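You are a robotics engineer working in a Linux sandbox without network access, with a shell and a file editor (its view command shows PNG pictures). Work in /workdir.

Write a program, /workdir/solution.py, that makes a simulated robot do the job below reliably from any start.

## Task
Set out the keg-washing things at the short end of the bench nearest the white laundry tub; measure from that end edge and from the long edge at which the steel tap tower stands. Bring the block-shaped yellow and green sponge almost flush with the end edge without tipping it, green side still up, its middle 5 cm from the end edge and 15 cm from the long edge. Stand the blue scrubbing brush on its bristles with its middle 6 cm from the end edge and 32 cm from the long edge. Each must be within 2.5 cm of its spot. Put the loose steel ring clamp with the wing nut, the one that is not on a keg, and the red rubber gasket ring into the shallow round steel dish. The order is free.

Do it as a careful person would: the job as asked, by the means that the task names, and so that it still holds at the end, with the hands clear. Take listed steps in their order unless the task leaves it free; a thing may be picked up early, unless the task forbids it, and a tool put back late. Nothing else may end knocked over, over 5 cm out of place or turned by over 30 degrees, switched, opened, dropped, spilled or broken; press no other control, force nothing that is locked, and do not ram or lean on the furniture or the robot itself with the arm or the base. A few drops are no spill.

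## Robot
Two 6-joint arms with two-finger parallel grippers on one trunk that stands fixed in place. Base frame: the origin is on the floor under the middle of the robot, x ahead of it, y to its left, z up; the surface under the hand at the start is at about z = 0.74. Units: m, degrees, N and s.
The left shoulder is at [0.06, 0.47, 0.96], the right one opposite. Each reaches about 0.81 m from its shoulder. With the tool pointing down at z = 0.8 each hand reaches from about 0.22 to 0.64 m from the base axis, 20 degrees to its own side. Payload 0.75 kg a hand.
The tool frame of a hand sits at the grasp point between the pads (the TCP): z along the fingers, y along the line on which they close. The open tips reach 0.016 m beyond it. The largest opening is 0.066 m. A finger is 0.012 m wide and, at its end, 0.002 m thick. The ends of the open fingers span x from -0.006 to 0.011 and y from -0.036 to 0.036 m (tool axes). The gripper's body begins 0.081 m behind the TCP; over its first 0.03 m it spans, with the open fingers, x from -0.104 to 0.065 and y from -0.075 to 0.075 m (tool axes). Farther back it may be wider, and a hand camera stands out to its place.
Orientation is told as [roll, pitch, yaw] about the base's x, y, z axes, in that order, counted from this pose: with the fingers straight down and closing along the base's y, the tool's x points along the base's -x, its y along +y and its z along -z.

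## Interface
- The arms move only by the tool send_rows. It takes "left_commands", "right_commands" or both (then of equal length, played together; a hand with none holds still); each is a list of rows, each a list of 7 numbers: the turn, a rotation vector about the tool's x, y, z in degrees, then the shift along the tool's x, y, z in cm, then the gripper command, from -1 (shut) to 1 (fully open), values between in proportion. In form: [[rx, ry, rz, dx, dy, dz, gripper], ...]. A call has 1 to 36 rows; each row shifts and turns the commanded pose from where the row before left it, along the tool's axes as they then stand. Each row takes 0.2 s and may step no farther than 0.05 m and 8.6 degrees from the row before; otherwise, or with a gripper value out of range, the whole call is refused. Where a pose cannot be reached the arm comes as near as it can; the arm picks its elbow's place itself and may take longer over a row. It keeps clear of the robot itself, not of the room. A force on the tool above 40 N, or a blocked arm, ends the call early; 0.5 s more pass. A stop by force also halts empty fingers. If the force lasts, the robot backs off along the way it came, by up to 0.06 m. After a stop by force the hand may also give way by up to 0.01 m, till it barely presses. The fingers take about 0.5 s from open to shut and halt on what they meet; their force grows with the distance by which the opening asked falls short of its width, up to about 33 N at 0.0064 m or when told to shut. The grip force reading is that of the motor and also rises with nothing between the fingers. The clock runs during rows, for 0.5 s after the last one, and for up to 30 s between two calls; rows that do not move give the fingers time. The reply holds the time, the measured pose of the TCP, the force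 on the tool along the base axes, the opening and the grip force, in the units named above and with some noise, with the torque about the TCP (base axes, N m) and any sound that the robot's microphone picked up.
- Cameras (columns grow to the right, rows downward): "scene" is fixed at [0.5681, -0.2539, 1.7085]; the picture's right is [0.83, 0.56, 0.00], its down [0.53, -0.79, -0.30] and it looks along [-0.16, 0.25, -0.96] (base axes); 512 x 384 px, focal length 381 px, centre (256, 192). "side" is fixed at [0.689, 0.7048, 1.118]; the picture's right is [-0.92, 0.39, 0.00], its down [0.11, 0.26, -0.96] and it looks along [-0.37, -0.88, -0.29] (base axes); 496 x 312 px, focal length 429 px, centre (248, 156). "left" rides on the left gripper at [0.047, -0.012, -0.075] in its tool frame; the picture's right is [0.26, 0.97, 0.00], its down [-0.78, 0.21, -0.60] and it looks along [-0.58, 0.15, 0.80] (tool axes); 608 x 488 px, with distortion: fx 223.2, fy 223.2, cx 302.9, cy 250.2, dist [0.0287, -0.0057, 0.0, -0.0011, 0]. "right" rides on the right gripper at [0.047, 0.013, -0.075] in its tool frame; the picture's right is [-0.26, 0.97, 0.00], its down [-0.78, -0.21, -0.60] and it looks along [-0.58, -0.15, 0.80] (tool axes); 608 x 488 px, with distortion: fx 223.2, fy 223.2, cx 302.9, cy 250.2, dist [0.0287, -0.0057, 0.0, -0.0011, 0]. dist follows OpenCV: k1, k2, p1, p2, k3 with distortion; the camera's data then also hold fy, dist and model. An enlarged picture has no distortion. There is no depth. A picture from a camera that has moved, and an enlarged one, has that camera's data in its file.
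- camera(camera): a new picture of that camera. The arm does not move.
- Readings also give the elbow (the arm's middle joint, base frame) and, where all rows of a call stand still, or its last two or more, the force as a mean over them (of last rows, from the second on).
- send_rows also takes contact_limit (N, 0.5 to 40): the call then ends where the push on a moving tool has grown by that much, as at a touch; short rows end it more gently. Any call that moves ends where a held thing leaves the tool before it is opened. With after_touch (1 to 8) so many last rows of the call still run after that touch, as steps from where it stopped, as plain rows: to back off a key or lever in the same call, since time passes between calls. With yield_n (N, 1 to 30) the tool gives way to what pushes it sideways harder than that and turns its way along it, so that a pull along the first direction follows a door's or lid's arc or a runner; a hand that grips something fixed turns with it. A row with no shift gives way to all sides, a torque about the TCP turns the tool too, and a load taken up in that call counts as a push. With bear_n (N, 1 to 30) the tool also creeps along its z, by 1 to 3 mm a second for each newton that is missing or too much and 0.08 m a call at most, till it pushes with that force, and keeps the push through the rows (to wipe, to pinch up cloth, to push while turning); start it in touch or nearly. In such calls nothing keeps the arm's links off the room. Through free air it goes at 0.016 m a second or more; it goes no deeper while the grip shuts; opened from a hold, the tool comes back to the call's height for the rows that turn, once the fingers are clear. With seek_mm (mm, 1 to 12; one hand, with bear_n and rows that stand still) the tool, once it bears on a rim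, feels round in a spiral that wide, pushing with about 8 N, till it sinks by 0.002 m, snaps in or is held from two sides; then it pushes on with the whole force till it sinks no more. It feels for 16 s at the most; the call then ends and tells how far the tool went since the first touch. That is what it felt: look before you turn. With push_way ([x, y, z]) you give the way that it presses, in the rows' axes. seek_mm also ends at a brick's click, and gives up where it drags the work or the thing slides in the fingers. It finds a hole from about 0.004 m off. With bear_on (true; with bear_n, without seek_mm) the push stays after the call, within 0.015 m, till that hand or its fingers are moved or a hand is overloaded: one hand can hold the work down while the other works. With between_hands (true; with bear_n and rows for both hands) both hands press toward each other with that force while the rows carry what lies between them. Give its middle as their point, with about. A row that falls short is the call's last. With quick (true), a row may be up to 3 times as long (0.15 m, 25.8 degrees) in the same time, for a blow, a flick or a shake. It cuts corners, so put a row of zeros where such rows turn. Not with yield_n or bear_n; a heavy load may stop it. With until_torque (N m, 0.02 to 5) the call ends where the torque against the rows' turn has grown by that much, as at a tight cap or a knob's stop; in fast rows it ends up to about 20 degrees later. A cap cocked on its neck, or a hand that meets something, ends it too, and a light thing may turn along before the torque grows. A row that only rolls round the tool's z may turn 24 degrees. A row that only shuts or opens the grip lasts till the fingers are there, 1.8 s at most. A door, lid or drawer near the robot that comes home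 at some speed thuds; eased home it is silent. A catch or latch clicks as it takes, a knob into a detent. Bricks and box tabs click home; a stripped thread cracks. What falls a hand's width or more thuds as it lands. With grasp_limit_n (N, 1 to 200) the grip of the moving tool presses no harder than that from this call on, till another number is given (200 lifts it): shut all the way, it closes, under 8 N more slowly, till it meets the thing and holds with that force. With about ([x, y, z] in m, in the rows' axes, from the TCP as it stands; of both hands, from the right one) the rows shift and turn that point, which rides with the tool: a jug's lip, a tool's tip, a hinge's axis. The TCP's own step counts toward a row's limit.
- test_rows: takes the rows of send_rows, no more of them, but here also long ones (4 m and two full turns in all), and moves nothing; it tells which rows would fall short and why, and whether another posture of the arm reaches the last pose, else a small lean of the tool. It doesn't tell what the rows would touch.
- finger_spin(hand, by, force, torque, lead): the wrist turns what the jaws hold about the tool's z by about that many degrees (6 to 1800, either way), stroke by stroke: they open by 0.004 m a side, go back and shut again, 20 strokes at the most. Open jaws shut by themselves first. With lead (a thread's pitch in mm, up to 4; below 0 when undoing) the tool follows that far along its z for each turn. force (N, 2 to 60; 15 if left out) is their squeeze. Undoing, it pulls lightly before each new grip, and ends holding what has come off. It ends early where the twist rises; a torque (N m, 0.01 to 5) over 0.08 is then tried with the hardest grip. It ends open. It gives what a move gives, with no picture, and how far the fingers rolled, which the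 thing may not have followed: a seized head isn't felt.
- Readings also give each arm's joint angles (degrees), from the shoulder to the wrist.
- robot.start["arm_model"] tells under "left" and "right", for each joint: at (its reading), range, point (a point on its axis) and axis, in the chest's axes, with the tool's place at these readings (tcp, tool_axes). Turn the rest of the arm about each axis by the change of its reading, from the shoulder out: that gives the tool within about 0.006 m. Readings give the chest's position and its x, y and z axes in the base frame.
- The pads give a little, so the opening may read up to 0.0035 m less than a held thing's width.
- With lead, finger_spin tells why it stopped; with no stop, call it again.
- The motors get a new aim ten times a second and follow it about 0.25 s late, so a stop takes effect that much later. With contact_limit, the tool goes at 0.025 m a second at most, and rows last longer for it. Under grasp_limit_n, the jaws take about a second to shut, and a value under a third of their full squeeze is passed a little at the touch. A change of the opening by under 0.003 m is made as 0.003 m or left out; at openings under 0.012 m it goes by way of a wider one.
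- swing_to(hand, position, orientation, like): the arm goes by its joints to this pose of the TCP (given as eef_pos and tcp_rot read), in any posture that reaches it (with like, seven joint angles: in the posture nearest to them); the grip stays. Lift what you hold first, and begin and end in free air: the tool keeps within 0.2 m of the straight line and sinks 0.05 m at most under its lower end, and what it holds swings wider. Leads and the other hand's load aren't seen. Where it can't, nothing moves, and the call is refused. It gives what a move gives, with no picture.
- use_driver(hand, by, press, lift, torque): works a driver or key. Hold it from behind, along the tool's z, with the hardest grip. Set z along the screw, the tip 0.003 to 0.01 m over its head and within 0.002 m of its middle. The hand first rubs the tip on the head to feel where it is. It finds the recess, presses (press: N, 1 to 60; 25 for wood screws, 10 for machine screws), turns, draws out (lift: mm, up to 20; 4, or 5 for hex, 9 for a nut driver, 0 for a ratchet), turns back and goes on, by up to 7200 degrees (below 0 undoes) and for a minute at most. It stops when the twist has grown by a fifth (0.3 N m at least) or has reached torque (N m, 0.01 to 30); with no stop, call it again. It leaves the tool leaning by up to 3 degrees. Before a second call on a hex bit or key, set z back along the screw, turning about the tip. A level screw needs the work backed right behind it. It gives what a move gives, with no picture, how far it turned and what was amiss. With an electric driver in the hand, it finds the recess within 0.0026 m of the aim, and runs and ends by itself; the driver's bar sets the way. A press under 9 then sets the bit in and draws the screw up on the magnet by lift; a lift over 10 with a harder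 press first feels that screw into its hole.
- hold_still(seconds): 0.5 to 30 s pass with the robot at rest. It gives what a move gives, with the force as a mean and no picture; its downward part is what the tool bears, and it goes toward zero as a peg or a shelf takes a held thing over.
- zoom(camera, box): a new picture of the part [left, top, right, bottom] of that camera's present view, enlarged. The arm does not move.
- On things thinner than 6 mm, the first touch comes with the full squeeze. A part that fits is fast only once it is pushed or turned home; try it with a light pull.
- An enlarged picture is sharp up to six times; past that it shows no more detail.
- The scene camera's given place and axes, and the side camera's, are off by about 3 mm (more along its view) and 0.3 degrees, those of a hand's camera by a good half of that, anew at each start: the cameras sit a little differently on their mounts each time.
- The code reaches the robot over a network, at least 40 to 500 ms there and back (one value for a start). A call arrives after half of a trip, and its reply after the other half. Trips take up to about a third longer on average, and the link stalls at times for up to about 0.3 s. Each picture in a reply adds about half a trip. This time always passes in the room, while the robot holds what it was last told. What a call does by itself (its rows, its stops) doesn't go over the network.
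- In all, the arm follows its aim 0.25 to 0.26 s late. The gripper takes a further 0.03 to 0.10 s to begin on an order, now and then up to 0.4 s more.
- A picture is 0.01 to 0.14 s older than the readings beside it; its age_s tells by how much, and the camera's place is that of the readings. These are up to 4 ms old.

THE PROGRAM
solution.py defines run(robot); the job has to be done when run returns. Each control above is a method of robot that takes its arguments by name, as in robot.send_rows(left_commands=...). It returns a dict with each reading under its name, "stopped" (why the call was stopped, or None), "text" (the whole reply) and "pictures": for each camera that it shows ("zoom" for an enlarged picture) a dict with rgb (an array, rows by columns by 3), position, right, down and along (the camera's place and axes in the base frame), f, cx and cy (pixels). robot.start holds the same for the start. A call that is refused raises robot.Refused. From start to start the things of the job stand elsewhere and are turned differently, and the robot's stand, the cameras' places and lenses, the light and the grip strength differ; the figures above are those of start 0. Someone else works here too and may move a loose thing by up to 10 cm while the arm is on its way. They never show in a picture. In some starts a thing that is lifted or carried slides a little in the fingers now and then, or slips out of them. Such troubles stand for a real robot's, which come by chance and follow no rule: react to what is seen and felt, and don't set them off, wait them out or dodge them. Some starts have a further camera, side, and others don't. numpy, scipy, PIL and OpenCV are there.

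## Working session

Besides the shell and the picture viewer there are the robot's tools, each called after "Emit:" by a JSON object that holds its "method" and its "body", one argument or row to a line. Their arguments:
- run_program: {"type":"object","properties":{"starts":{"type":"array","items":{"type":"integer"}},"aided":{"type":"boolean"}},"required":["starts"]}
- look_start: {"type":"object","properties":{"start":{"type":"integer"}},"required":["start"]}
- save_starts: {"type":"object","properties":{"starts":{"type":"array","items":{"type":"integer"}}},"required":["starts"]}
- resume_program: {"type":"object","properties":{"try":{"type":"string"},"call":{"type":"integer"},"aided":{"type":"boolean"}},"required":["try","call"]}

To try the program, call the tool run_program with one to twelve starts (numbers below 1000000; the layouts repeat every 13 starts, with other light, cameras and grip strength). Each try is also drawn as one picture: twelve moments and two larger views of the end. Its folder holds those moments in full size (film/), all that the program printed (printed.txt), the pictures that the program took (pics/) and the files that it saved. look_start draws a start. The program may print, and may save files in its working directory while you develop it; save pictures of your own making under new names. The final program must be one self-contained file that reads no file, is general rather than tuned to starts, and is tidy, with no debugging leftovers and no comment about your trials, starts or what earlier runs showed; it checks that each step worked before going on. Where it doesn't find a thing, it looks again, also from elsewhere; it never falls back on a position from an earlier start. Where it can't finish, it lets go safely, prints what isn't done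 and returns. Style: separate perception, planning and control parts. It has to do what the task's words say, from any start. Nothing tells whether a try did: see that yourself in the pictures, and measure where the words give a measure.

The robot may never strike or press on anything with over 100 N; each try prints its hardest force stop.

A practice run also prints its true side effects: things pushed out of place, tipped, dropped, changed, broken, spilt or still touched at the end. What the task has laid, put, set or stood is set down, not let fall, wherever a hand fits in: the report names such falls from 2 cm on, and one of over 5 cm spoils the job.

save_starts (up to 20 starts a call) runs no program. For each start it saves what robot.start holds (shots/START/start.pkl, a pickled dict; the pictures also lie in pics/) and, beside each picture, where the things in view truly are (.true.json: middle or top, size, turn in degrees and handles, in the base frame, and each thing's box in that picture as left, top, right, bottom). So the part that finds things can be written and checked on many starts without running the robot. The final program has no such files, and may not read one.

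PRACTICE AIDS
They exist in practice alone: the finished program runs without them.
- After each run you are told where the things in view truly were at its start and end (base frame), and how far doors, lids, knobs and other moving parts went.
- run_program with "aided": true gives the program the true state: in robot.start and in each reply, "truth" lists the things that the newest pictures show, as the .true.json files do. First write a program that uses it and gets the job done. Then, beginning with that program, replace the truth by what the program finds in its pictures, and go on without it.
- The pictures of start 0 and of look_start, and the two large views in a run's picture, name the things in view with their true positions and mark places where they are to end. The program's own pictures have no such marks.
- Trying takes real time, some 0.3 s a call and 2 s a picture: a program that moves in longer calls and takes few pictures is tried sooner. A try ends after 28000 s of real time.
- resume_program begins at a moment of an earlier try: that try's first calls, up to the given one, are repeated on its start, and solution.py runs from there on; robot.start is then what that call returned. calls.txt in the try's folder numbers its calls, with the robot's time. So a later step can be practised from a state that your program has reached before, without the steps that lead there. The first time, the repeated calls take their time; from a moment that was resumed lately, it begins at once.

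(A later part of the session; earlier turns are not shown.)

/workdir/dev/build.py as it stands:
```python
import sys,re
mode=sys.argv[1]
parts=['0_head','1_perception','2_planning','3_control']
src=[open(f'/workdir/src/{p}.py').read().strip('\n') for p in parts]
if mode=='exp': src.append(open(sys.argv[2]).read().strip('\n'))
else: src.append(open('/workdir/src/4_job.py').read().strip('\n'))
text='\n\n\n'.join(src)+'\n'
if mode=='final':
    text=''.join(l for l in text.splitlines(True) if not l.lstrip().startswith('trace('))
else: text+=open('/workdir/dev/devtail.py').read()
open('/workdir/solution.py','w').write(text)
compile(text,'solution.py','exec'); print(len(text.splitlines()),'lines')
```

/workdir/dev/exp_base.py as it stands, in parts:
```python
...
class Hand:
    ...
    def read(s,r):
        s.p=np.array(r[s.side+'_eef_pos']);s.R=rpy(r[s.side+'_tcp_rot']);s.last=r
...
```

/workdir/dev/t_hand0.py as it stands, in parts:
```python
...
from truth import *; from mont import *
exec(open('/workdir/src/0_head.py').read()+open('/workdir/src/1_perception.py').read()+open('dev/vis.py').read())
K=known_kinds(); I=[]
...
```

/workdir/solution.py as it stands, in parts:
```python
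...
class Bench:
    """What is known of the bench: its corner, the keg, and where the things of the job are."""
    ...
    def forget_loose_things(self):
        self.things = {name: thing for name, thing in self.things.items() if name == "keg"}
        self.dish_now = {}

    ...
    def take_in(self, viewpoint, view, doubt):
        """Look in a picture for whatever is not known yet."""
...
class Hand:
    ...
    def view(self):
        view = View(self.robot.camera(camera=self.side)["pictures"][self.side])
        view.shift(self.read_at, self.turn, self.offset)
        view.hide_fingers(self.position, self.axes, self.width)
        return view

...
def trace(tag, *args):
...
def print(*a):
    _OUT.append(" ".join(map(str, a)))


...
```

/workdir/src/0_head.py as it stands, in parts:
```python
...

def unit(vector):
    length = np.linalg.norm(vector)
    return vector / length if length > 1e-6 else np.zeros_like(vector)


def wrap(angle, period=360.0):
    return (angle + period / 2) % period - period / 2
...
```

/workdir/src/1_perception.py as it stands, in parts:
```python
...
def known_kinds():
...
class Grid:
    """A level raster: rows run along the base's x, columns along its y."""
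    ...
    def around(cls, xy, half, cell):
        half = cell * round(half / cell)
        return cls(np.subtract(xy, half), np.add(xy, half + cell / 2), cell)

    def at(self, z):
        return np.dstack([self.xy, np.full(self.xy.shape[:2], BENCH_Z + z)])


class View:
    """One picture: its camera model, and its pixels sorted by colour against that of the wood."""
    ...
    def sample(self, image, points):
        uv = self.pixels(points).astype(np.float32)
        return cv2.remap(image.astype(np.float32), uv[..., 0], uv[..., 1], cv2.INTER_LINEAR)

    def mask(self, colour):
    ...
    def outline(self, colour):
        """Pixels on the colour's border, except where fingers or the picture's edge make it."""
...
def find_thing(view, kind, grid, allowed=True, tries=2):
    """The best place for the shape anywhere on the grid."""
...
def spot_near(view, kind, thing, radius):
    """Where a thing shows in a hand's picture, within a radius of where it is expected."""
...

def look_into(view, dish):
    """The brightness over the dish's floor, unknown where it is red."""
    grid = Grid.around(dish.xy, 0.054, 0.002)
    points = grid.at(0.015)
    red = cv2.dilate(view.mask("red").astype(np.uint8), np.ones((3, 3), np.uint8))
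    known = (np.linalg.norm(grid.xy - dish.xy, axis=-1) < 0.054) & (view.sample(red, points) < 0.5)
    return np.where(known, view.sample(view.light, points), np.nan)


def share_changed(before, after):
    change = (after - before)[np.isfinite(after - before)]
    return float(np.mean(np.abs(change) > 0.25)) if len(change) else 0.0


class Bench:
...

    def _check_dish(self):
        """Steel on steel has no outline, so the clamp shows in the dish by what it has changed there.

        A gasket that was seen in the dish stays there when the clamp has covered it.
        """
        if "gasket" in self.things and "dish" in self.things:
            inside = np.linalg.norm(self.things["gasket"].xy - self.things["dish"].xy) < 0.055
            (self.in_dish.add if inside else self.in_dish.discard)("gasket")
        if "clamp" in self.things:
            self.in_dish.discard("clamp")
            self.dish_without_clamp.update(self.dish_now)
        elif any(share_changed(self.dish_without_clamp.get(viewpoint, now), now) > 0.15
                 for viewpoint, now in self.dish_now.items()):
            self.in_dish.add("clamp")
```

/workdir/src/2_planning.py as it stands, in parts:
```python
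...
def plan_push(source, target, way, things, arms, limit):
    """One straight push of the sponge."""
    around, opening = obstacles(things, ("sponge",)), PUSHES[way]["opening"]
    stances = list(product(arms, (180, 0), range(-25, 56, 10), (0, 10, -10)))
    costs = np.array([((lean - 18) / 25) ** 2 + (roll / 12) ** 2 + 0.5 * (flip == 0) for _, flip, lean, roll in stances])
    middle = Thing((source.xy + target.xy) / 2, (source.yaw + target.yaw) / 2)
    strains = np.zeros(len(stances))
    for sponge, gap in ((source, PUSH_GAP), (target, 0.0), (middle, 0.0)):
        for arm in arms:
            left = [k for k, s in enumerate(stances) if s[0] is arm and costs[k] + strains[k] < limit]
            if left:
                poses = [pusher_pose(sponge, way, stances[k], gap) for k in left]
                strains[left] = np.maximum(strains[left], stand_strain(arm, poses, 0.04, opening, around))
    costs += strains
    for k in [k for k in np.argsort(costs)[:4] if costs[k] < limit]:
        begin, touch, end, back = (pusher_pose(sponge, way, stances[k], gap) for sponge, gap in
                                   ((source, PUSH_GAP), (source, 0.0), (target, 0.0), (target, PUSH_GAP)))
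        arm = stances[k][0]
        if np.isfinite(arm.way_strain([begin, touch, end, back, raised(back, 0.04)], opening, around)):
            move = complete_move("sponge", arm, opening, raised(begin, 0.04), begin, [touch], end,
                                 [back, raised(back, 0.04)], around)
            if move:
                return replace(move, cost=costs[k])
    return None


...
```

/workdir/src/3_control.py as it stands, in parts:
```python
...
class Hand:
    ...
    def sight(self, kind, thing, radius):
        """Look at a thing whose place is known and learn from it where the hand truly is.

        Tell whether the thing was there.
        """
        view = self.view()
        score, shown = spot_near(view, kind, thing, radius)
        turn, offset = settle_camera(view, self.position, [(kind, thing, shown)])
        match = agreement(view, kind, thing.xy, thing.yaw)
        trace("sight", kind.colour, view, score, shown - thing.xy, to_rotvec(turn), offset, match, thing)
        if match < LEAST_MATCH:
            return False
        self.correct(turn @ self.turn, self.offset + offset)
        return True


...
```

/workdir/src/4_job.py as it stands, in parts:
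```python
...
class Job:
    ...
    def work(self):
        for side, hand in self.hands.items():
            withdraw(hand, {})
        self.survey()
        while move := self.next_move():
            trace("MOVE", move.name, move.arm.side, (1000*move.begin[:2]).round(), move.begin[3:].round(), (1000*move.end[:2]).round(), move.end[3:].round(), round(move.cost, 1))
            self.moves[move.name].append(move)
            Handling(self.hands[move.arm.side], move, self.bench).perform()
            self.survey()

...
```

View /workdir/pics/t.png

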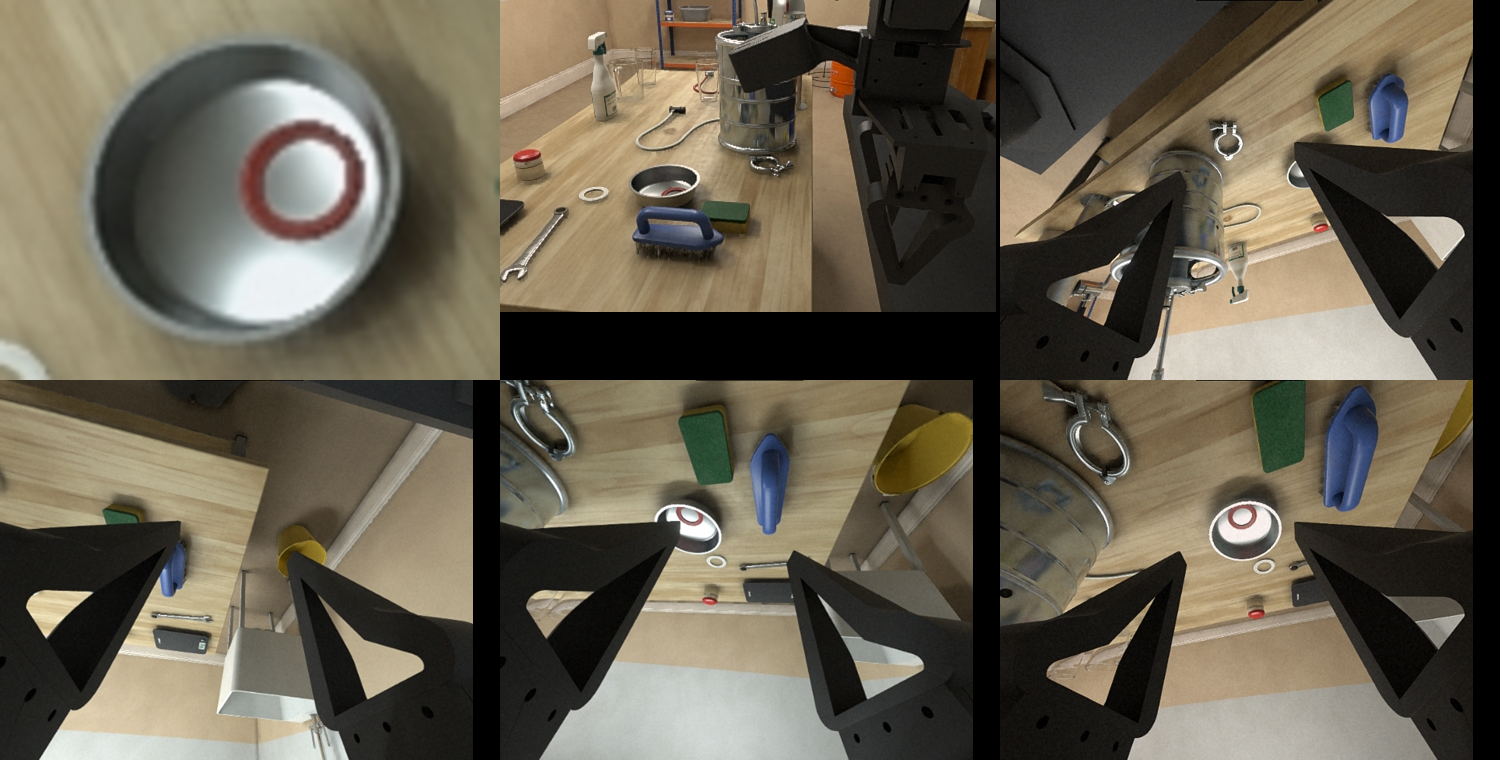

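```bash
cd /workdir && python - <<'E'
p='src/1_perception.py'
s=open(p).read()
old=s[s.index("def look_into(view, dish):"):s.index("def share_changed(")]
new='''def look_into(view, dish):
    """The brightness at points all over the dish's floor, unknown where it is red."""
    grid = Grid.around(dish.xy, 0.054, 0.002)
    points = grid.at(0.015)
    red = cv2.dilate(view.mask("red").astype(np.uint8), np.ones((3, 3), np.uint8))
    look = np.where(view.sample(red, points) < 0.5, view.sample(view.light, points), np.nan)
    return look[np.linalg.norm(grid.xy - dish.xy, axis=-1) < 0.0535]


'''
s=s.replace(old,new)
old=s[s.index("    def _check_dish(self):"):]
new='''    def _check_dish(self):
        """The gasket shows in the dish by its red, and the clamp by what it has changed there.

        Steel on steel has no outline. A gasket that was seen in the dish stays there when it is covered.
        """
        if "gasket" in self.things and "dish" in self.things:
            inside = np.linalg.norm(self.things["gasket"].xy - self.things["dish"].xy) < 0.055
            (self.in_dish.add if inside else self.in_dish.discard)("gasket")
        elif any(np.isnan(now).mean() > 0.05 for now in self.dish_now.values()):
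            self.in_dish.add("gasket")
        if "clamp" in self.things:
            self.in_dish.discard("clamp")
            self.dish_without_clamp.update(self.dish_now)
        elif any(share_changed(self.dish_without_clamp.get(viewpoint, now), now) > 0.15
                 for viewpoint, now in self.dish_now.items()):
            self.in_dish.add("clamp")
'''
s=s.replace(old,new)
open(p,'w').write(s)
E
python dev/build.py dev; cat > dev/t_dish.py <<'E'
import pickle,glob,sys,numpy as np
sys.path.insert(0,'.')
import solution as S
K=S.known_kinds()
for f in sorted(glob.glob(sys.argv[1]+'/log.pkl')):
    L=pickle.load(open(f,'rb'))
    cams=[e for e in L if e[0]=='camera' and e[2]=='scene']
    out=[];prev=None
    for e in cams[:5]:
        v=S.View(e[4]['pictures']['scene'])
        d=S.find_thing(v,K['dish'],S.Grid((0.42,-0.35),(0.75,0.15),0.002))
        look=S.look_into(v,d)
        g=S.find_thing(v,K['gasket'],S.Grid.around(d.xy,0.06,0.002))
        out.append(f"red={np.isnan(look).mean():.2f} m={g.match:.2f} ch={S.share_changed(prev,look) if prev is not None else 0:.2f}")
        prev=look
    print(f[5:17],' | '.join(out))
E
python dev/t_dish.py 'runs/0[12][0790]_*'
```

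```text
1586 lines
010_start10/ red=0.00 m=0.00 ch=0.00 | red=0.31 m=1.00 ch=0.00 | red=0.15 m=0.41 ch=0.48 | red=0.15 m=0.42 ch=0.00 | red=0.15 m=0.41 ch=0.00
010_start12/ red=0.00 m=0.00 ch=0.00 | red=0.23 m=0.74 ch=0.01 | red=0.13 m=0.34 ch=0.43 | red=0.13 m=0.34 ch=0.00 | red=0.13 m=0.34 ch=0.00
017_start108 red=0.00 m=0.00 ch=0.00 | red=0.29 m=0.95 ch=0.00 | red=0.13 m=0.37 ch=0.57 | red=0.14 m=0.37 ch=0.00 | red=0.14 m=0.38 ch=0.00
017_start112 red=0.00 m=0.00 ch=0.00 | red=0.30 m=1.00 ch=0.00 | red=0.20 m=0.61 ch=0.48 | red=0.20 m=0.61 ch=0.00 | red=0.20 m=0.61 ch=0.00
017_start114 red=0.00 m=0.00 ch=0.00 | red=0.30 m=0.95 ch=0.00 | red=0.13 m=0.33 ch=0.32 | red=0.13 m=0.33 ch=0.00 | red=0.13 m=0.32 ch=0.00
017_start116 red=0.00 m=0.00 ch=0.00 | red=0.20 m=0.59 ch=0.04 | red=0.10 m=0.25 ch=0.30 | red=0.11 m=0.25 ch=0.00 | red=0.10 m=0.25 ch=0.00
019_start130 red=0.00 m=0.00 ch=0.00 | red=0.30 m=0.99 ch=0.00 | red=0.30 m=0.99 ch=0.00 | red=0.15 m=0.42 ch=0.36 | red=0.15 m=0.42 ch=0.00
019_start131 red=0.00 m=0.00 ch=0.00 | red=0.28 m=0.97 ch=0.00 | red=0.20 m=0.66 ch=0.51 | red=0.20 m=0.66 ch=0.00 | red=0.21 m=0.66 ch=0.00
019_start132 red=0.00 m=0.00 ch=0.00 | red=0.25 m=0.89 ch=0.00 | red=0.13 m=0.34 ch=0.36 | red=0.13 m=0.34 ch=0.00 | red=0.13 m=0.35 ch=0.00
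019_start133 red=0.00 m=0.00 ch=0.00 | red=0.24 m=0.76 ch=0.03 | red=0.11 m=0.22 ch=0.56 | red=0.11 m=0.20 ch=0.00 | red=0.11 m=0.21 ch=0.00
019_start135 red=0.00 m=0.00 ch=0.00 | red=0.29 m=0.98 ch=0.00 | red=0.14 m=0.39 ch=0.41 | red=0.14 m=0.40 ch=0.00 | red=0.14 m=0.40 ch=0.00
020_start136 red=0.00 m=0.00 ch=0.00 | red=0.00 m=0.00 ch=0.00 | red=0.25 m=0.94 ch=0.00 | red=0.12 m=0.37 ch=0.43 | red=0.12 m=0.37 ch=0.00
020_start137 red=0.00 m=0.00 ch=0.00 | red=0.20 m=0.55 ch=0.04 | red=0.20 m=0.55 ch=0.00 | red=0.09 m=0.15 ch=0.33 | red=0.08 m=0.15 ch=0.00
020_start139 red=0.00 m=0.00 ch=0.00 | red=0.29 m=1.00 ch=0.00 | red=0.14 m=0.42 ch=0.47 | red=0.14 m=0.41 ch=0.00 | red=0.14 m=0.41 ch=0.00
020_start141 red=0.00 m=0.00 ch=0.00 | red=0.30 m=0.98 ch=0.00 | red=0.16 m=0.42 ch=0.50 | red=0.16 m=0.42 ch=0.00 | red=0.16 m=0.42 ch=0.00
020_start38/ red=0.00 m=0.00 ch=0.00 | red=0.00 m=0.00 ch=0.00 | red=0.18 m=0.53 ch=0.04 | red=0.18 m=0.53 ch=0.00 | red=0.08 m=0.22 ch=0.38
```

```bash
cd /workdir && python - <<'E'
import re
def sub(p,a,b):
    s=open(p).read(); assert a in s,(p,a); open(p,'w').write(s.replace(a,b))
sub('src/1_perception.py','np.isnan(now).mean() > 0.05','np.isnan(now).mean() > 0.04')
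sub('src/3_control.py','        score, shown = spot_near(view, kind, thing, radius)\n','        _, shown = spot_near(view, kind, thing, radius)\n')
sub('src/3_control.py','trace("sight", kind.colour, view, score,','trace("sight", kind.colour, view, _,')
sub('src/4_job.py','        for side, hand in self.hands.items():\n            withdraw','        for hand in self.hands.values():\n            withdraw')
E
python dev/build.py final; awk 'length>120{print FILENAME": "FNR": "length}' solution.py; python -m pyflakes solution.py 2>&1 | head; grep -nE "trace|print\(|open\(|#" solution.py | cut -c1-170; python - <<'E'
import ast,re
src=open('/workdir/solution.py').read()
t=ast.parse(src)
names=set()
for n in ast.walk(t):
    if isinstance(n,(ast.FunctionDef,ast.ClassDef)): names.add(n.name)
    if isinstance(n,ast.Name) and isinstance(n.ctx,ast.Store): names.add(n.id)
    if isinstance(n,ast.Attribute) and isinstance(n.ctx,ast.Store): names.add(n.attr)
    if isinstance(n,ast.alias): names.add(n.asname or n.name)
    if isinstance(n,ast.arg): names.add(n.arg)
print([n for n in names if len(re.findall(r'\b'+re.escape(n)+r'\b',src))<2])
for f in ast.walk(t):
    if isinstance(f,ast.FunctionDef):
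        st={n.id for n in ast.walk(f) if isinstance(n,ast.Name) and isinstance(n.ctx,ast.Store)}|{a.arg for a in f.args.args}
        ld={n.id for n in ast.walk(f) if isinstance(n,ast.Name) and isinstance(n.ctx,ast.Load)}
        u=st-ld-{'_','self','cls'}
        if u: print(f.name,u)
E
```

```text
1500 lines
solution.py: 1014: 121
python3.13: No module named pyflakes
21:SPOTS = {"sponge": (0.15, 0.05), "brush": (0.32, 0.06)}  # from the long edge, from the end edge
22:PLATFORM_FRONT = 0.18   # of the robot's own platform, under its shoulders
63:# --------------------------------------------------------------------------------------------------
64:# Perception
65:# --------------------------------------------------------------------------------------------------
128:    level: float      # the height at which its outline is sharpest
129:    period: float     # the turn after which it looks the same (0 for round things)
161:    match: float = 1.0    # the share of its outline that the picture bears out
162:    doubt: float = 0.0    # how far off the place may be, beyond the fixed camera's own error
497:        self.dish_now = {}             # the look of the dish's floor, by viewpoint
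567:# --------------------------------------------------------------------------------------------------
568:# Planning. A pose is [x, y, z, yaw, lean, roll]: the fingers close across the yaw direction, their
569:# tips lean forward along it, and roll turns the hand about it.
570:# --------------------------------------------------------------------------------------------------
580:# Balls that cover the links: the share of the way from the elbow, and the radius.
595:    comfort: float = 0.012   # the gap from which on it no longer matters
817:    way_in: list           # from the parking pose to the first look
818:    hover: np.ndarray      # the last look, just clear of the thing
820:    route: list            # from just after begin to just before end
822:    leave: list            # from just after end till clear of the thing
823:    way_out: list          # from there back to the parking pose
824:    to_dish: list = None   # for a ring: to a look at the dish, where way_in then starts
871:    wall: float       # the radius at which it is gripped
872:    angles: tuple     # where on its wall the fingers may go
874:    held_at: float    # the height of the hold
875:    middle: tuple     # the centre of the smallest circle around it
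876:    slack: float      # how far that may be from the middle of the dish
988:PUSHES = {0: SHORT_SIDE, 90: LONG_SIDE, 180: SHORT_SIDE, 270: LONG_SIDE}   # by their way in the sponge's axes
1083:# --------------------------------------------------------------------------------------------------
1084:# Control
1085:# --------------------------------------------------------------------------------------------------
1089:USUAL_LAGS = np.array([[-0.2, -0.65, -0.65], [0.2, 1.8, 0.55]])   # of joints 1 to 3: going down, going up
1090:STRETCHED_ELBOW = 132.0   # from this angle on, the joints' friction alone can read as a force stop
1311:            print(f"{self.move.name}: {setback}")
1415:        print(f"looking: {setback}")
1421:# --------------------------------------------------------------------------------------------------
1422:# The job
1423:# --------------------------------------------------------------------------------------------------
1425:MOST_MOVES = {"gasket": 6, "clamp": 6, "brush": 6, "sponge": 12}   # in the order that is tried first
1457:        print("not found:", ", ".join(self.bench.missing()))
1491:        print(f"not done: {', '.join(left)}" if left else "all done")
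1499:        print(setback)
['unit']
```

```bash
cd /workdir && python - <<'E'
def sub(p,a,b):
    s=open(p).read(); assert a in s,(p,a); open(p,'w').write(s.replace(a,b))
sub('src/0_head.py','''def unit(vector):
    length = np.linalg.norm(vector)
    return vector / length if length > 1e-6 else np.zeros_like(vector)


''','')
sub('src/2_planning.py','''    costs = np.array([((lean - 18) / 25) ** 2 + (roll / 12) ** 2 + 0.5 * (flip == 0) for _, flip, lean, roll in stances])
''','''    costs = np.array([((lean - 18) / 25) ** 2 + (roll / 12) ** 2 + 0.5 * (flip == 0)
                      for _, flip, lean, roll in stances])
''')
E
python dev/build.py final; awk 'length>120{print FILENAME": "FNR": "length}' solution.py; md5sum solution.py; cp solution.py /tmp/final_a.py
```

```text
1496 lines
eb6e7eef7593ced671b7b85742721845  solution.py
```

Emit:
{"method": "run_program", "body": {
  "starts": [2001,3003,4005,5007,6009,7011]
}}

```text
start 2001: the program ran to its end; ended at 312 s after 186 calls; force stops 0; side effects: none; picture: runs/021_start2001/film.png
truly, at the start (base frame, m): sponge middle [0.345, 0.092, 0.756]; bench top [0.55, -0.465, 0.74], turned 90.0 degrees; scrubbing brush middle [0.602, 0.058, 0.782], turned -180.0 degrees; spare clamp middle [0.4, -0.184, 0.749], turned -158.0 degrees; steel parts dish middle [0.625, -0.148, 0.76], turned -87.0 degrees; red spare gasket middle [0.445, -0.046, 0.742], turned 140.0 degrees; spare clamp swing bolt middle [0.368, -0.22, 0.75], turned to 0.1 degrees (shut 0.0, open 95.0); small keg clamp jaw middle [0.433, -0.399, 1.057], turned to -0.2 degrees (shut 0.0, open 115.0); small keg gas post middle [0.416, -0.412, 1.081], turned to 0.0 degrees (shut 0.0, open 180.0); spare clamp wing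 nut middle [0.379, -0.249, 0.75], turned to 45.9 degrees (shut 0.0, open 2520.0); spare clamp jaw middle [0.417, -0.218, 0.749], turned to -0.1 degrees (shut 0.0, open 115.0); small keg clamp wing nut middle [0.481, -0.391, 1.057], turned to 4.8 degrees (shut 0.0, open 2520.0); small keg cap middle [0.43, -0.421, 0.983], turned 90.0 degrees; small keg clamp middle [0.43, -0.437, 1.057], turned -8.0 degrees; small keg middle [0.43, -0.42, 0.898], turned 90.0 degrees; small keg beer post middle [0.455, -0.448, 1.194], turned to 0.0 degrees (shut 0.0, open 180.0)
truly, at the end (base frame, m): sponge middle [0.42, 0.228, 0.756]; bench top [0.55, -0.465, 0.74], turned 90.0 degrees; scrubbing brush middle [0.598, 0.216, 0.782], turned 179.0 degrees; spare clamp middle [0.603, -0.116, 0.756], turned -142.0 degrees; steel parts dish middle [0.62, -0.142, 0.76], turned -87.0 degrees; red spare gasket middle [0.601, -0.131, 0.744], turned 138.0 degrees; small keg gas post middle [0.416, -0.412, 1.081], turned to 0.0 degrees (shut 0.0, open 180.0); small keg clamp jaw middle [0.433, -0.399, 1.057], turned to -0.2 degrees (shut 0.0, open 115.0); small keg cap middle [0.43, -0.421, 0.983], turned 90.0 degrees; small keg clamp middle [0.43, -0.437, 1.057], turned -8.0 degrees; small keg clamp wing nut middle [0.481, -0.391, 1.057], turned to 4.8 degrees (shut 0.0, open 2520.0); small keg middle [0.43, -0.42, 0.898], turned 90.0 degrees; small keg beer post middle [0.455, -0.448, 1.194], turned to 0.0 degrees (shut 0.0, open 180.0)
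truly, parts that move: spare clamp swing bolt turns from 0 (shut) to 95 (open) degrees: 0.1 at the start, -0 to 0.1 on the way, -0 at the end; small keg clamp jaw turns from 0 (shut) to 115 (open) degrees: -0.2 at the start, -0.2 to -0.2 on the way, -0.2 at the end; small keg gas post turns from 0 (shut) to 180 (open) degrees: 0 at the start, 0 to 0 on the way, 0 at the end; spare clamp wing nut turns from 0 (shut) to 2520 (open) degrees: 45.9 at the start, 45.9 to 47.1 on the way, 47.1 at the end; spare clamp jaw turns from 0 (shut) to 115 (open) degrees: -0.1 at the start, -0.1 to -0 on the way, -0 at the end; small keg clamp wing nut turns from 0 (shut) to 2520 (open) degrees: 4.8 at the start, 4.8 to 4.8 on the way, 4.8 at the end; small keg beer post turns from 0 (shut) to 180 (open) degrees: 0 at the start, 0 to 0 on the way, 0 at the end; dial turns from 0 (shut) to 355 (open) degrees: 0 at the start, 0 to 0 on the way, 0 at the end
all done

start 3003: the program ran to its end; ended at 354 s after 209 calls; force stops 1, the hardest at 40 N; side effects: none; picture: runs/021_start3003/film.png
truly, at the start (base frame, m): sponge middle [0.38, 0.103, 0.756]; bench top [0.55, -0.515, 0.74], turned 90.0 degrees; scrubbing brush middle [0.598, 0.057, 0.782], turned -180.0 degrees; spare clamp middle [0.35, -0.29, 0.749], turned 163.0 degrees; steel parts dish middle [0.626, -0.151, 0.76], turned -105.0 degrees; red spare gasket middle [0.438, -0.214, 0.742], turned 58.0 degrees; spare clamp swing bolt middle [0.302, -0.297, 0.75], turned to 0.1 degrees (shut 0.0, open 95.0); small keg clamp jaw middle [0.433, -0.449, 1.057], turned to -0.2 degrees (shut 0.0, open 115.0); spare clamp jaw middle [0.341, -0.327, 0.749], turned to -0.1 degrees (shut 0.0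, open 115.0); small keg gas post middle [0.416, -0.462, 1.081], turned to 0.0 degrees (shut 0.0, open 180.0); spare clamp wing nut middle [0.293, -0.327, 0.75], turned to 45.7 degrees (shut 0.0, open 2520.0); small keg clamp wing nut middle [0.481, -0.441, 1.057], turned to 4.7 degrees (shut 0.0, open 2520.0); small keg cap middle [0.43, -0.471, 0.983], turned 90.0 degrees; small keg clamp middle [0.43, -0.487, 1.057], turned -8.0 degrees; small keg clamp swing bolt middle [0.476, -0.472, 1.057], turned to 0.1 degrees (shut 0.0, open 95.0); small keg middle [0.43, -0.47, 0.898], turned 90.0 degrees
truly, at the end (base frame, m): sponge middle [0.428, 0.185, 0.756]; bench top [0.55, -0.515, 0.74], turned 90.0 degrees; scrubbing brush middle [0.594, 0.175, 0.782], turned 180.0 degrees; spare clamp middle [0.598, -0.134, 0.755], turned -132.0 degrees; steel parts dish middle [0.619, -0.156, 0.76], turned -104.0 degrees; red spare gasket middle [0.608, -0.155, 0.744], turned 75.0 degrees; small keg gas post middle [0.416, -0.462, 1.081], turned to 0.0 degrees (shut 0.0, open 180.0); small keg clamp jaw middle [0.433, -0.449, 1.057], turned to -0.2 degrees (shut 0.0, open 115.0); small keg cap middle [0.43, -0.471, 0.983], turned 90.0 degrees; small keg clamp middle [0.43, -0.487, 1.057], turned -8.0 degrees; small keg clamp wing nut middle [0.481, -0.441, 1.057], turned to 4.7 degrees (shut 0.0, open 2520.0); small keg clamp swing bolt middle [0.476, -0.472, 1.057], turned to 0.1 degrees (shut 0.0, open 95.0); small keg middle [0.43, -0.47, 0.898], turned 90.0 degrees
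truly, parts that move: spare clamp swing bolt turns from 0 (shut) to 95 (open) degrees: 0.1 at the start, -0 to 0.1 on the way, -0 at the end; small keg clamp jaw turns from 0 (shut) to 115 (open) degrees: -0.2 at the start, -0.2 to -0.2 on the way, -0.2 at the end; spare clamp jaw turns from 0 (shut) to 115 (open) degrees: -0.1 at the start, -0.1 to -0 on the way, -0 at the end; small keg gas post turns from 0 (shut) to 180 (open) degrees: 0 at the start, 0 to 0 on the way, 0 at the end; spare clamp wing nut turns from 0 (shut) to 2520 (open) degrees: 45.7 at the start, 45.7 to 46.9 on the way, 46.9 at the end; small keg clamp wing nut turns from 0 (shut) to 2520 (open) degrees: 4.7 at the start, 4.7 to 4.7 on the way, 4.7 at the end; small keg clamp swing bolt turns from 0 (shut) to 95 (open) degrees: 0.1 at the start, 0.1 to 0.1 on the way, 0.1 at the end; dial turns from 0 (shut) to 355 (open) degrees: 0 at the start, 0 to 0 on the way, 0 at the end
clamp: the clamp is not where it was
clamp: stopped in row 1 (right hand): the force on the tool passed its limit at 40 N (the readings are from after the stop); the commanded pose is now the measured one
all done

start 4005: the program ran to its end; ended at 294 s after 156 calls; force stops 0; side effects: none; picture: runs/021_start4005/film.png
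truly, at the start (base frame, m): sponge middle [0.397, 0.13, 0.756]; bench top [0.55, -0.465, 0.74], turned 90.0 degrees; scrubbing brush middle [0.59, 0.116, 0.782], turned -180.0 degrees; spare clamp middle [0.319, -0.114, 0.749], turned 172.0 degrees; steel parts dish middle [0.596, -0.095, 0.76], turned 10.0 degrees; red spare gasket middle [0.426, -0.132, 0.742], turned 159.0 degrees; spare clamp swing bolt middle [0.273, -0.129, 0.749], turned to 0.1 degrees (shut 0.0, open 95.0); spare clamp wing nut middle [0.269, -0.16, 0.749], turned to 46.1 degrees (shut 0.0, open 2520.0); spare clamp jaw middle [0.317, -0.152, 0.749], turned to -0.1 degrees (shut 0.0, open 115.0); small keg clamp jaw middle [0.433, -0.399, 1.057], turned to -0.2 degrees (shut 0.0, open 115.0); small keg gas post middle [0.416, -0.412, 1.081], turned to 0.0 degrees (shut 0.0, open 180.0); small keg clamp wing nut middle [0.481, -0.391, 1.057], turned to 4.8 degrees (shut 0.0, open 2520.0); small keg cap middle [0.43, -0.421, 0.983], turned 90.0 degrees; small keg clamp middle [0.43, -0.437, 1.057], turned -8.0 degrees; small keg middle [0.43, -0.42, 0.898], turned 90.0 degrees
truly, at the end (base frame, m): sponge middle [0.423, 0.231, 0.756]; bench top [0.55, -0.465, 0.74], turned 90.0 degrees; scrubbing brush middle [0.595, 0.222, 0.782], turned 179.0 degrees; spare clamp middle [0.608, -0.112, 0.753], turned 48.0 degrees; steel parts dish middle [0.593, -0.091, 0.76], turned 9.0 degrees; red spare gasket middle [0.585, -0.092, 0.745], turned 177.0 degrees; small keg gas post middle [0.416, -0.412, 1.081], turned to 0.0 degrees (shut 0.0, open 180.0); small keg clamp jaw middle [0.433, -0.399, 1.057], turned to -0.2 degrees (shut 0.0, open 115.0); small keg cap middle [0.43, -0.421,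 0.983], turned 90.0 degrees; small keg clamp middle [0.43, -0.437, 1.057], turned -8.0 degrees; small keg clamp wing nut middle [0.481, -0.391, 1.057], turned to 4.8 degrees (shut 0.0, open 2520.0); small keg middle [0.43, -0.42, 0.898], turned 90.0 degrees
truly, parts that move: spare clamp swing bolt turns from 0 (shut) to 95 (open) degrees: 0.1 at the start, -0 to 0.1 on the way, -0 at the end; spare clamp wing nut turns from 0 (shut) to 2520 (open) degrees: 46.1 at the start, 46.1 to 47.5 on the way, 47.5 at the end; spare clamp jaw turns from 0 (shut) to 115 (open) degrees: -0.1 at the start, -0.1 to -0 on the way, -0 at the end; small keg clamp jaw turns from 0 (shut) to 115 (open) degrees: -0.2 at the start, -0.2 to -0.2 on the way, -0.2 at the end; small keg gas post turns from 0 (shut) to 180 (open) degrees: 0 at the start, 0 to 0 on the way, 0 at the end; small keg clamp wing nut turns from 0 (shut) to 2520 (open) degrees: 4.8 at the start, 4.8 to 4.8 on the way, 4.8 at the end; dial turns from 0 (shut) to 355 (open) degrees: 0 at the start, 0 to 0 on the way, 0 at the end; spare clamp washer slides from 0 (shut) to 10 (open) mm: 0.2 at the start, 0.2 to 0.2 on the way, 0.2 at the end
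all done

start 5007: the program ran to its end; ended at 255 s after 154 calls; force stops 0; side effects: none; picture: runs/021_start5007/film.png
truly, at the start (base frame, m): sponge middle [0.42, 0.146, 0.756]; bench top [0.55, -0.465, 0.74], turned 90.0 degrees; scrubbing brush middle [0.573, 0.105, 0.782], turned -180.0 degrees; spare clamp middle [0.35, -0.146, 0.749], turned -164.0 degrees; steel parts dish middle [0.585, -0.073, 0.76], turned -174.0 degrees; red spare gasket middle [0.334, -0.011, 0.742], turned 57.0 degrees; spare clamp swing bolt middle [0.314, -0.178, 0.75], turned to 0.1 degrees (shut 0.0, open 95.0); spare clamp jaw middle [0.363, -0.181, 0.749], turned to -0.1 degrees (shut 0.0, open 115.0); spare clamp wing nut middle [0.322, -0.208, 0.75], turned to 46.0 degrees (shut 0.0, open 2520.0); small keg clamp jaw middle [0.433, -0.399, 1.057], turned to -0.2 degrees (shut 0.0, open 115.0); small keg gas post middle [0.416, -0.412, 1.081], turned to 0.0 degrees (shut 0.0, open 180.0); small keg clamp wing nut middle [0.481, -0.391, 1.057], turned to 4.8 degrees (shut 0.0, open 2520.0); small keg cap middle [0.43, -0.421, 0.983], turned 90.0 degrees; small keg clamp washer middle [0.478, -0.41, 1.057], slid to 0.0001 (shut 0.0, open 0.01); small keg clamp middle [0.43, -0.437, 1.057], turned -8.0 degrees; small keg clamp swing bolt middle [0.476, -0.422, 1.057], turned to 0.1 degrees (shut 0.0, open 95.0)
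truly, at the end (base frame, m): sponge middle [0.421, 0.233, 0.756]; bench top [0.55, -0.465, 0.74], turned 90.0 degrees; scrubbing brush middle [0.598, 0.223, 0.782], turned 180.0 degrees; spare clamp middle [0.551, -0.067, 0.756], turned -103.0 degrees; steel parts dish middle [0.58, -0.077, 0.76], turned -174.0 degrees; red spare gasket middle [0.554, -0.078, 0.744], turned 99.0 degrees; small keg gas post middle [0.416, -0.412, 1.081], turned to 0.0 degrees (shut 0.0, open 180.0); small keg clamp jaw middle [0.433, -0.399, 1.057], turned to -0.2 degrees (shut 0.0, open 115.0); small keg cap middle [0.43, -0.421, 0.983], turned 90.0 degrees; small keg clamp middle [0.43, -0.437, 1.057], turned -8.0 degrees; small keg clamp wing nut middle [0.481, -0.391, 1.057], turned to 4.8 degrees (shut 0.0, open 2520.0); small keg clamp washer middle [0.478, -0.41, 1.057], slid to 0.0001 (shut 0.0, open 0.01); small keg clamp swing bolt middle [0.476, -0.422, 1.057], turned to 0.1 degrees (shut 0.0, open 95.0); small keg middle [0.43, -0.42, 0.898], turned 90.0 degrees
truly, parts that move: spare clamp swing bolt turns from 0 (shut) to 95 (open) degrees: 0.1 at the start, -0 to 0.1 on the way, -0 at the end; spare clamp jaw turns from 0 (shut) to 115 (open) degrees: -0.1 at the start, -0.1 to -0 on the way, -0 at the end; spare clamp wing nut turns from 0 (shut) to 2520 (open) degrees: 46 at the start, 46 to 46.9 on the way, 46.9 at the end; small keg clamp jaw turns from 0 (shut) to 115 (open) degrees: -0.2 at the start, -0.2 to -0.2 on the way, -0.2 at the end; small keg gas post turns from 0 (shut) to 180 (open) degrees: 0 at the start, 0 to 0 on the way, 0 at the end; small keg clamp wing nut turns from 0 (shut) to 2520 (open) degrees: 4.8 at the start, 4.8 to 4.8 on the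 way, 4.8 at the end; small keg clamp washer slides from 0 (shut) to 10 (open) mm: 0.1 at the start, 0.1 to 0.1 on the way, 0.1 at the end; small keg clamp swing bolt turns from 0 (shut) to 95 (open) degrees: 0.1 at the start, 0.1 to 0.1 on the way, 0.1 at the end
all done

start 6009: the program ran to its end; ended at 283 s after 176 calls; force stops 0; side effects: none; picture: runs/021_start6009/film.png
truly, at the start (base frame, m): sponge middle [0.327, 0.14, 0.756]; bench top [0.55, -0.515, 0.74], turned 90.0 degrees; scrubbing brush middle [0.541, 0.093, 0.782], turned -180.0 degrees; spare clamp middle [0.329, -0.162, 0.749], turned -135.0 degrees; steel parts dish middle [0.521, -0.248, 0.76], turned -1.0 degrees; red spare gasket middle [0.326, -0.097, 0.742], turned -47.0 degrees; spare clamp jaw middle [0.357, -0.186, 0.749], turned to -0.1 degrees (shut 0.0, open 115.0); spare clamp swing bolt middle [0.313, -0.208, 0.75], turned to 0.1 degrees (shut 0.0, open 95.0); spare clamp wing nut middle [0.335, -0.229, 0.75], turned to 45.8 degrees (shut 0.0, open 2520.0); small keg clamp jaw middle [0.433, -0.449, 1.057], turned to -0.2 degrees (shut 0.0, open 115.0); small keg clamp wing nut middle [0.481, -0.441, 1.057], turned to 4.7 degrees (shut 0.0, open 2520.0); small keg gas post middle [0.417, -0.462, 1.081], turned to 0.0 degrees (shut 0.0, open 180.0); small keg cap middle [0.43, -0.471, 0.983], turned 90.0 degrees; small keg clamp middle [0.43, -0.486, 1.057], turned -8.0 degrees; small keg middle [0.43, -0.47, 0.898], turned 90.0 degrees; small keg beer post middle [0.455, -0.498, 1.194], turned to 0.0 degrees (shut 0.0, open 180.0)
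truly, at the end (base frame, m): sponge middle [0.42, 0.185, 0.756]; bench top [0.55, -0.515, 0.74], turned 90.0 degrees; scrubbing brush middle [0.593, 0.172, 0.782], turned 180.0 degrees; spare clamp middle [0.492, -0.243, 0.755], turned -94.0 degrees; steel parts dish middle [0.521, -0.248, 0.76], turned -1.0 degrees; red spare gasket middle [0.516, -0.252, 0.744], turned -47.0 degrees; small keg gas post middle [0.417, -0.462, 1.081], turned to 0.0 degrees (shut 0.0, open 180.0); small keg clamp jaw middle [0.433, -0.449, 1.057], turned to -0.2 degrees (shut 0.0, open 115.0); small keg cap middle [0.43, -0.471, 0.983], turned 90.0 degrees; small keg clamp middle [0.43, -0.486, 1.057], turned -8.0 degrees; small keg clamp wing nut middle [0.481, -0.441, 1.057], turned to 4.7 degrees (shut 0.0, open 2520.0); small keg middle [0.43, -0.47, 0.898], turned 90.0 degrees
truly, parts that move: spare clamp jaw turns from 0 (shut) to 115 (open) degrees: -0.1 at the start, -0.1 to -0 on the way, -0 at the end; spare clamp swing bolt turns from 0 (shut) to 95 (open) degrees: 0.1 at the start, -0 to 0.1 on the way, -0 at the end; spare clamp wing nut turns from 0 (shut) to 2520 (open) degrees: 45.8 at the start, 45.8 to 46.9 on the way, 46.9 at the end; small keg clamp jaw turns from 0 (shut) to 115 (open) degrees: -0.2 at the start, -0.2 to -0.2 on the way, -0.2 at the end; small keg clamp wing nut turns from 0 (shut) to 2520 (open) degrees: 4.7 at the start, 4.7 to 4.7 on the way, 4.7 at the end; small keg gas post turns from 0 (shut) to 180 (open) degrees: 0 at the start, 0 to 0 on the way, 0 at the end; small keg beer post turns from 0 (shut) to 180 (open) degrees: 0 at the start, 0 to 0 on the way, 0 at the end; spare clamp washer slides from 0 (shut) to 10 (open) mm: 0.2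 at the start, 0.2 to 0.2 on the way, 0.2 at the end
not done: clamp

start 7011: the program ran to its end; ended at 292 s after 179 calls; force stops 0; side effects: none; picture: runs/021_start7011/film.png
truly, at the start (base frame, m): sponge middle [0.362, 0.158, 0.756]; bench top [0.55, -0.465, 0.74], turned 90.0 degrees; scrubbing brush middle [0.59, 0.073, 0.782], turned -180.0 degrees; spare clamp middle [0.356, -0.257, 0.749], turned 8.0 degrees; steel parts dish middle [0.614, -0.17, 0.76], turned 167.0 degrees; red spare gasket middle [0.36, -0.052, 0.742], turned -127.0 degrees; spare clamp wing nut middle [0.392, -0.2, 0.75], turned to 45.7 degrees (shut 0.0, open 2520.0); spare clamp jaw middle [0.348, -0.22, 0.749], turned to -0.1 degrees (shut 0.0, open 115.0); spare clamp swing bolt middle [0.397, -0.23, 0.75], turned to 0.1 degrees (shut 0.0, open 95.0); small keg clamp jaw middle [0.433, -0.399, 1.057], turned to -0.2 degrees (shut 0.0, open 115.0); small keg clamp wing nut middle [0.481, -0.391, 1.057], turned to 4.7 degrees (shut 0.0, open 2520.0); small keg gas post middle [0.417, -0.412, 1.081], turned to 0.0 degrees (shut 0.0, open 180.0); small keg cap middle [0.43, -0.421, 0.983], turned 90.0 degrees; small keg clamp swing bolt middle [0.476, -0.421, 1.057], turned to 0.1 degrees (shut 0.0, open 95.0); small keg clamp middle [0.43, -0.436, 1.057], turned -8.0 degrees; small keg middle [0.43, -0.42, 0.898], turned 90.0 degrees
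truly, at the end (base frame, m): sponge middle [0.416, 0.237, 0.756]; bench top [0.55, -0.465, 0.74], turned 90.0 degrees; scrubbing brush middle [0.595, 0.231, 0.782], turned -179.0 degrees; spare clamp middle [0.598, -0.196, 0.755], turned -7.0 degrees; steel parts dish middle [0.606, -0.17, 0.76], turned 167.0 degrees; red spare gasket middle [0.588, -0.179, 0.744], turned -133.0 degrees; small keg gas post middle [0.417, -0.412, 1.081], turned to 0.0 degrees (shut 0.0, open 180.0); small keg clamp jaw middle [0.433, -0.399, 1.057], turned to -0.2 degrees (shut 0.0, open 115.0); small keg cap middle [0.43, -0.421, 0.983], turned 90.0 degrees; small keg clamp middle [0.43, -0.436, 1.057], turned -8.0 degrees; small keg clamp wing nut middle [0.481, -0.391, 1.057], turned to 4.7 degrees (shut 0.0, open 2520.0); small keg clamp swing bolt middle [0.476, -0.421, 1.057], turned to 0.1 degrees (shut 0.0, open 95.0); small keg middle [0.43, -0.42, 0.898], turned 90.0 degrees; small keg beer post middle [0.455, -0.448, 1.194], turned to 0.0 degrees (shut 0.0, open 180.0)
truly, parts that move: spare clamp wing nut turns from 0 (shut) to 2520 (open) degrees: 45.7 at the start, 45.7 to 46.8 on the way, 46.8 at the end; spare clamp jaw turns from 0 (shut) to 115 (open) degrees: -0.1 at the start, -0.1 to -0 on the way, -0 at the end; spare clamp swing bolt turns from 0 (shut) to 95 (open) degrees: 0.1 at the start, -0 to 0.1 on the way, -0 at the end; small keg clamp jaw turns from 0 (shut) to 115 (open) degrees: -0.2 at the start, -0.2 to -0.2 on the way, -0.2 at the end; small keg clamp wing nut turns from 0 (shut) to 2520 (open) degrees: 4.7 at the start, 4.7 to 4.7 on the way, 4.7 at the end; small keg gas post turns from 0 (shut) to 180 (open) degrees: 0 at the start, 0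 to 0 on the way, 0 at the end; small keg clamp swing bolt turns from 0 (shut) to 95 (open) degrees: 0.1 at the start, 0.1 to 0.1 on the way, 0.1 at the end; spare clamp washer slides from 0 (shut) to 10 (open) mm: 0.2 at the start, 0.2 to 0.2 on the way, 0.2 at the end
all done
```

```bash
cd /workdir && cat > dev/replay_scene.py <<'E'
import sys,glob,json,numpy as np
sys.path.insert(0,'.')
from PIL import Image
import solution as S
def load(f):
    j=json.load(open(f[:-4]+'.json')); j=j.get('camera',j) if isinstance(j.get('camera'),dict) else j
    j['rgb']=np.array(Image.open(f).convert('RGB')); return j
if __name__=='__main__':
    b=S.Bench()
    for f in sorted(glob.glob(sys.argv[1]+'/pics/*_scene.png'))[1:]:
        b.forget_loose_things(); b.take_in('scene',S.View(load(f)),0.0)
        print(f[-13:], " ".join(f"{n[0]}={(1000*t.xy).round().astype(int)}/{t.yaw:.0f}/{t.match:.2f}" for n,t in b.things.items()), b.in_dish)
E
python dev/replay_scene.py runs/021_start6009; python dev/replay_scene.py runs/021_start3003; grep -n -i -B3 -A3 "stop" runs/021_start3003/calls.txt | head -20
```

```text
006_scene.png k=[ 427 -474]/0/1.04 d=[ 521 -251]/0/0.97 g=[323 -99]/0/1.00 c=[ 340 -175]/-133/0.83 b=[536  92]/0/1.00 s=[321 139]/0/1.00 set()
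064_scene.png k=[ 427 -474]/0/1.04 d=[ 520 -249]/0/0.86 g=[ 515 -254]/0/0.96 c=[ 340 -174]/-134/0.84 b=[536  92]/0/1.00 s=[322 139]/0/1.00 {'gasket'}
120_scene.png k=[ 427 -474]/0/1.04 d=[ 521 -252]/0/0.96 c=[803 160]/-165/0.59 b=[536  92]/0/1.00 s=[322 139]/-0/1.00 {'gasket'}
158_scene.png k=[ 427 -474]/0/1.04 d=[ 521 -252]/0/0.96 c=[803 160]/-164/0.60 b=[587 171]/0/1.00 s=[322 139]/0/1.00 {'gasket'}
183_scene.png k=[ 427 -474]/0/1.04 d=[ 521 -251]/0/0.96 c=[803 160]/-165/0.60 b=[587 171]/0/1.00 s=[323 185]/1/1.00 {'gasket'}
209_scene.png k=[ 427 -474]/0/1.04 d=[ 521 -252]/0/0.96 c=[803 160]/-165/0.59 b=[587 171]/0/1.00 s=[415 184]/1/1.00 {'gasket'}
006_scene.png k=[ 427 -468]/0/1.00 d=[ 618 -151]/0/0.99 g=[ 431 -214]/0/1.00 c=[ 343 -308]/162/0.91 b=[590  55]/0/1.00 s=[373 102]/0/0.98 set()
063_scene.png k=[ 427 -468]/0/1.00 d=[ 619 -150]/0/0.98 g=[ 607 -149]/0/0.88 c=[ 343 -307]/164/0.91 b=[590  55]/0/1.00 s=[374 102]/1/0.97 {'gasket'}
072_scene.png k=[ 427 -468]/0/1.00 d=[ 619 -150]/0/0.98 g=[ 607 -149]/0/0.88 c=[ 343 -307]/164/0.92 b=[590  55]/0/1.00 s=[373 102]/0/0.98 {'gasket'}
101_scene.png k=[ 427 -468]/0/1.00 d=[ 618 -150]/0/0.98 g=[ 607 -149]/0/0.89 c=[ 341 -312]/162/0.94 b=[590  55]/0/1.00 s=[372 103]/0/0.98 {'gasket'}
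157_scene.png k=[ 427 -468]/0/1.00 d=[ 611 -156]/0/0.99 b=[590  55]/0/1.00 s=[372 102]/1/0.97 {'gasket', 'clamp'}
196_scene.png k=[ 427 -468]/0/1.00 d=[ 611 -156]/0/0.99 b=[586 173]/-0/0.99 s=[372 102]/0/0.98 {'gasket', 'clamp'}
220_scene.png k=[ 427 -468]/0/1.00 d=[ 611 -156]/0/0.99 b=[586 173]/-0/0.99 s=[398 103]/2/0.98 {'gasket', 'clamp'}
245_scene.png k=[ 427 -468]/0/1.00 d=[ 611 -156]/0/0.99 b=[586 173]/-0/0.99 s=[421 185]/-1/0.98 {'gasket', 'clamp'}
```

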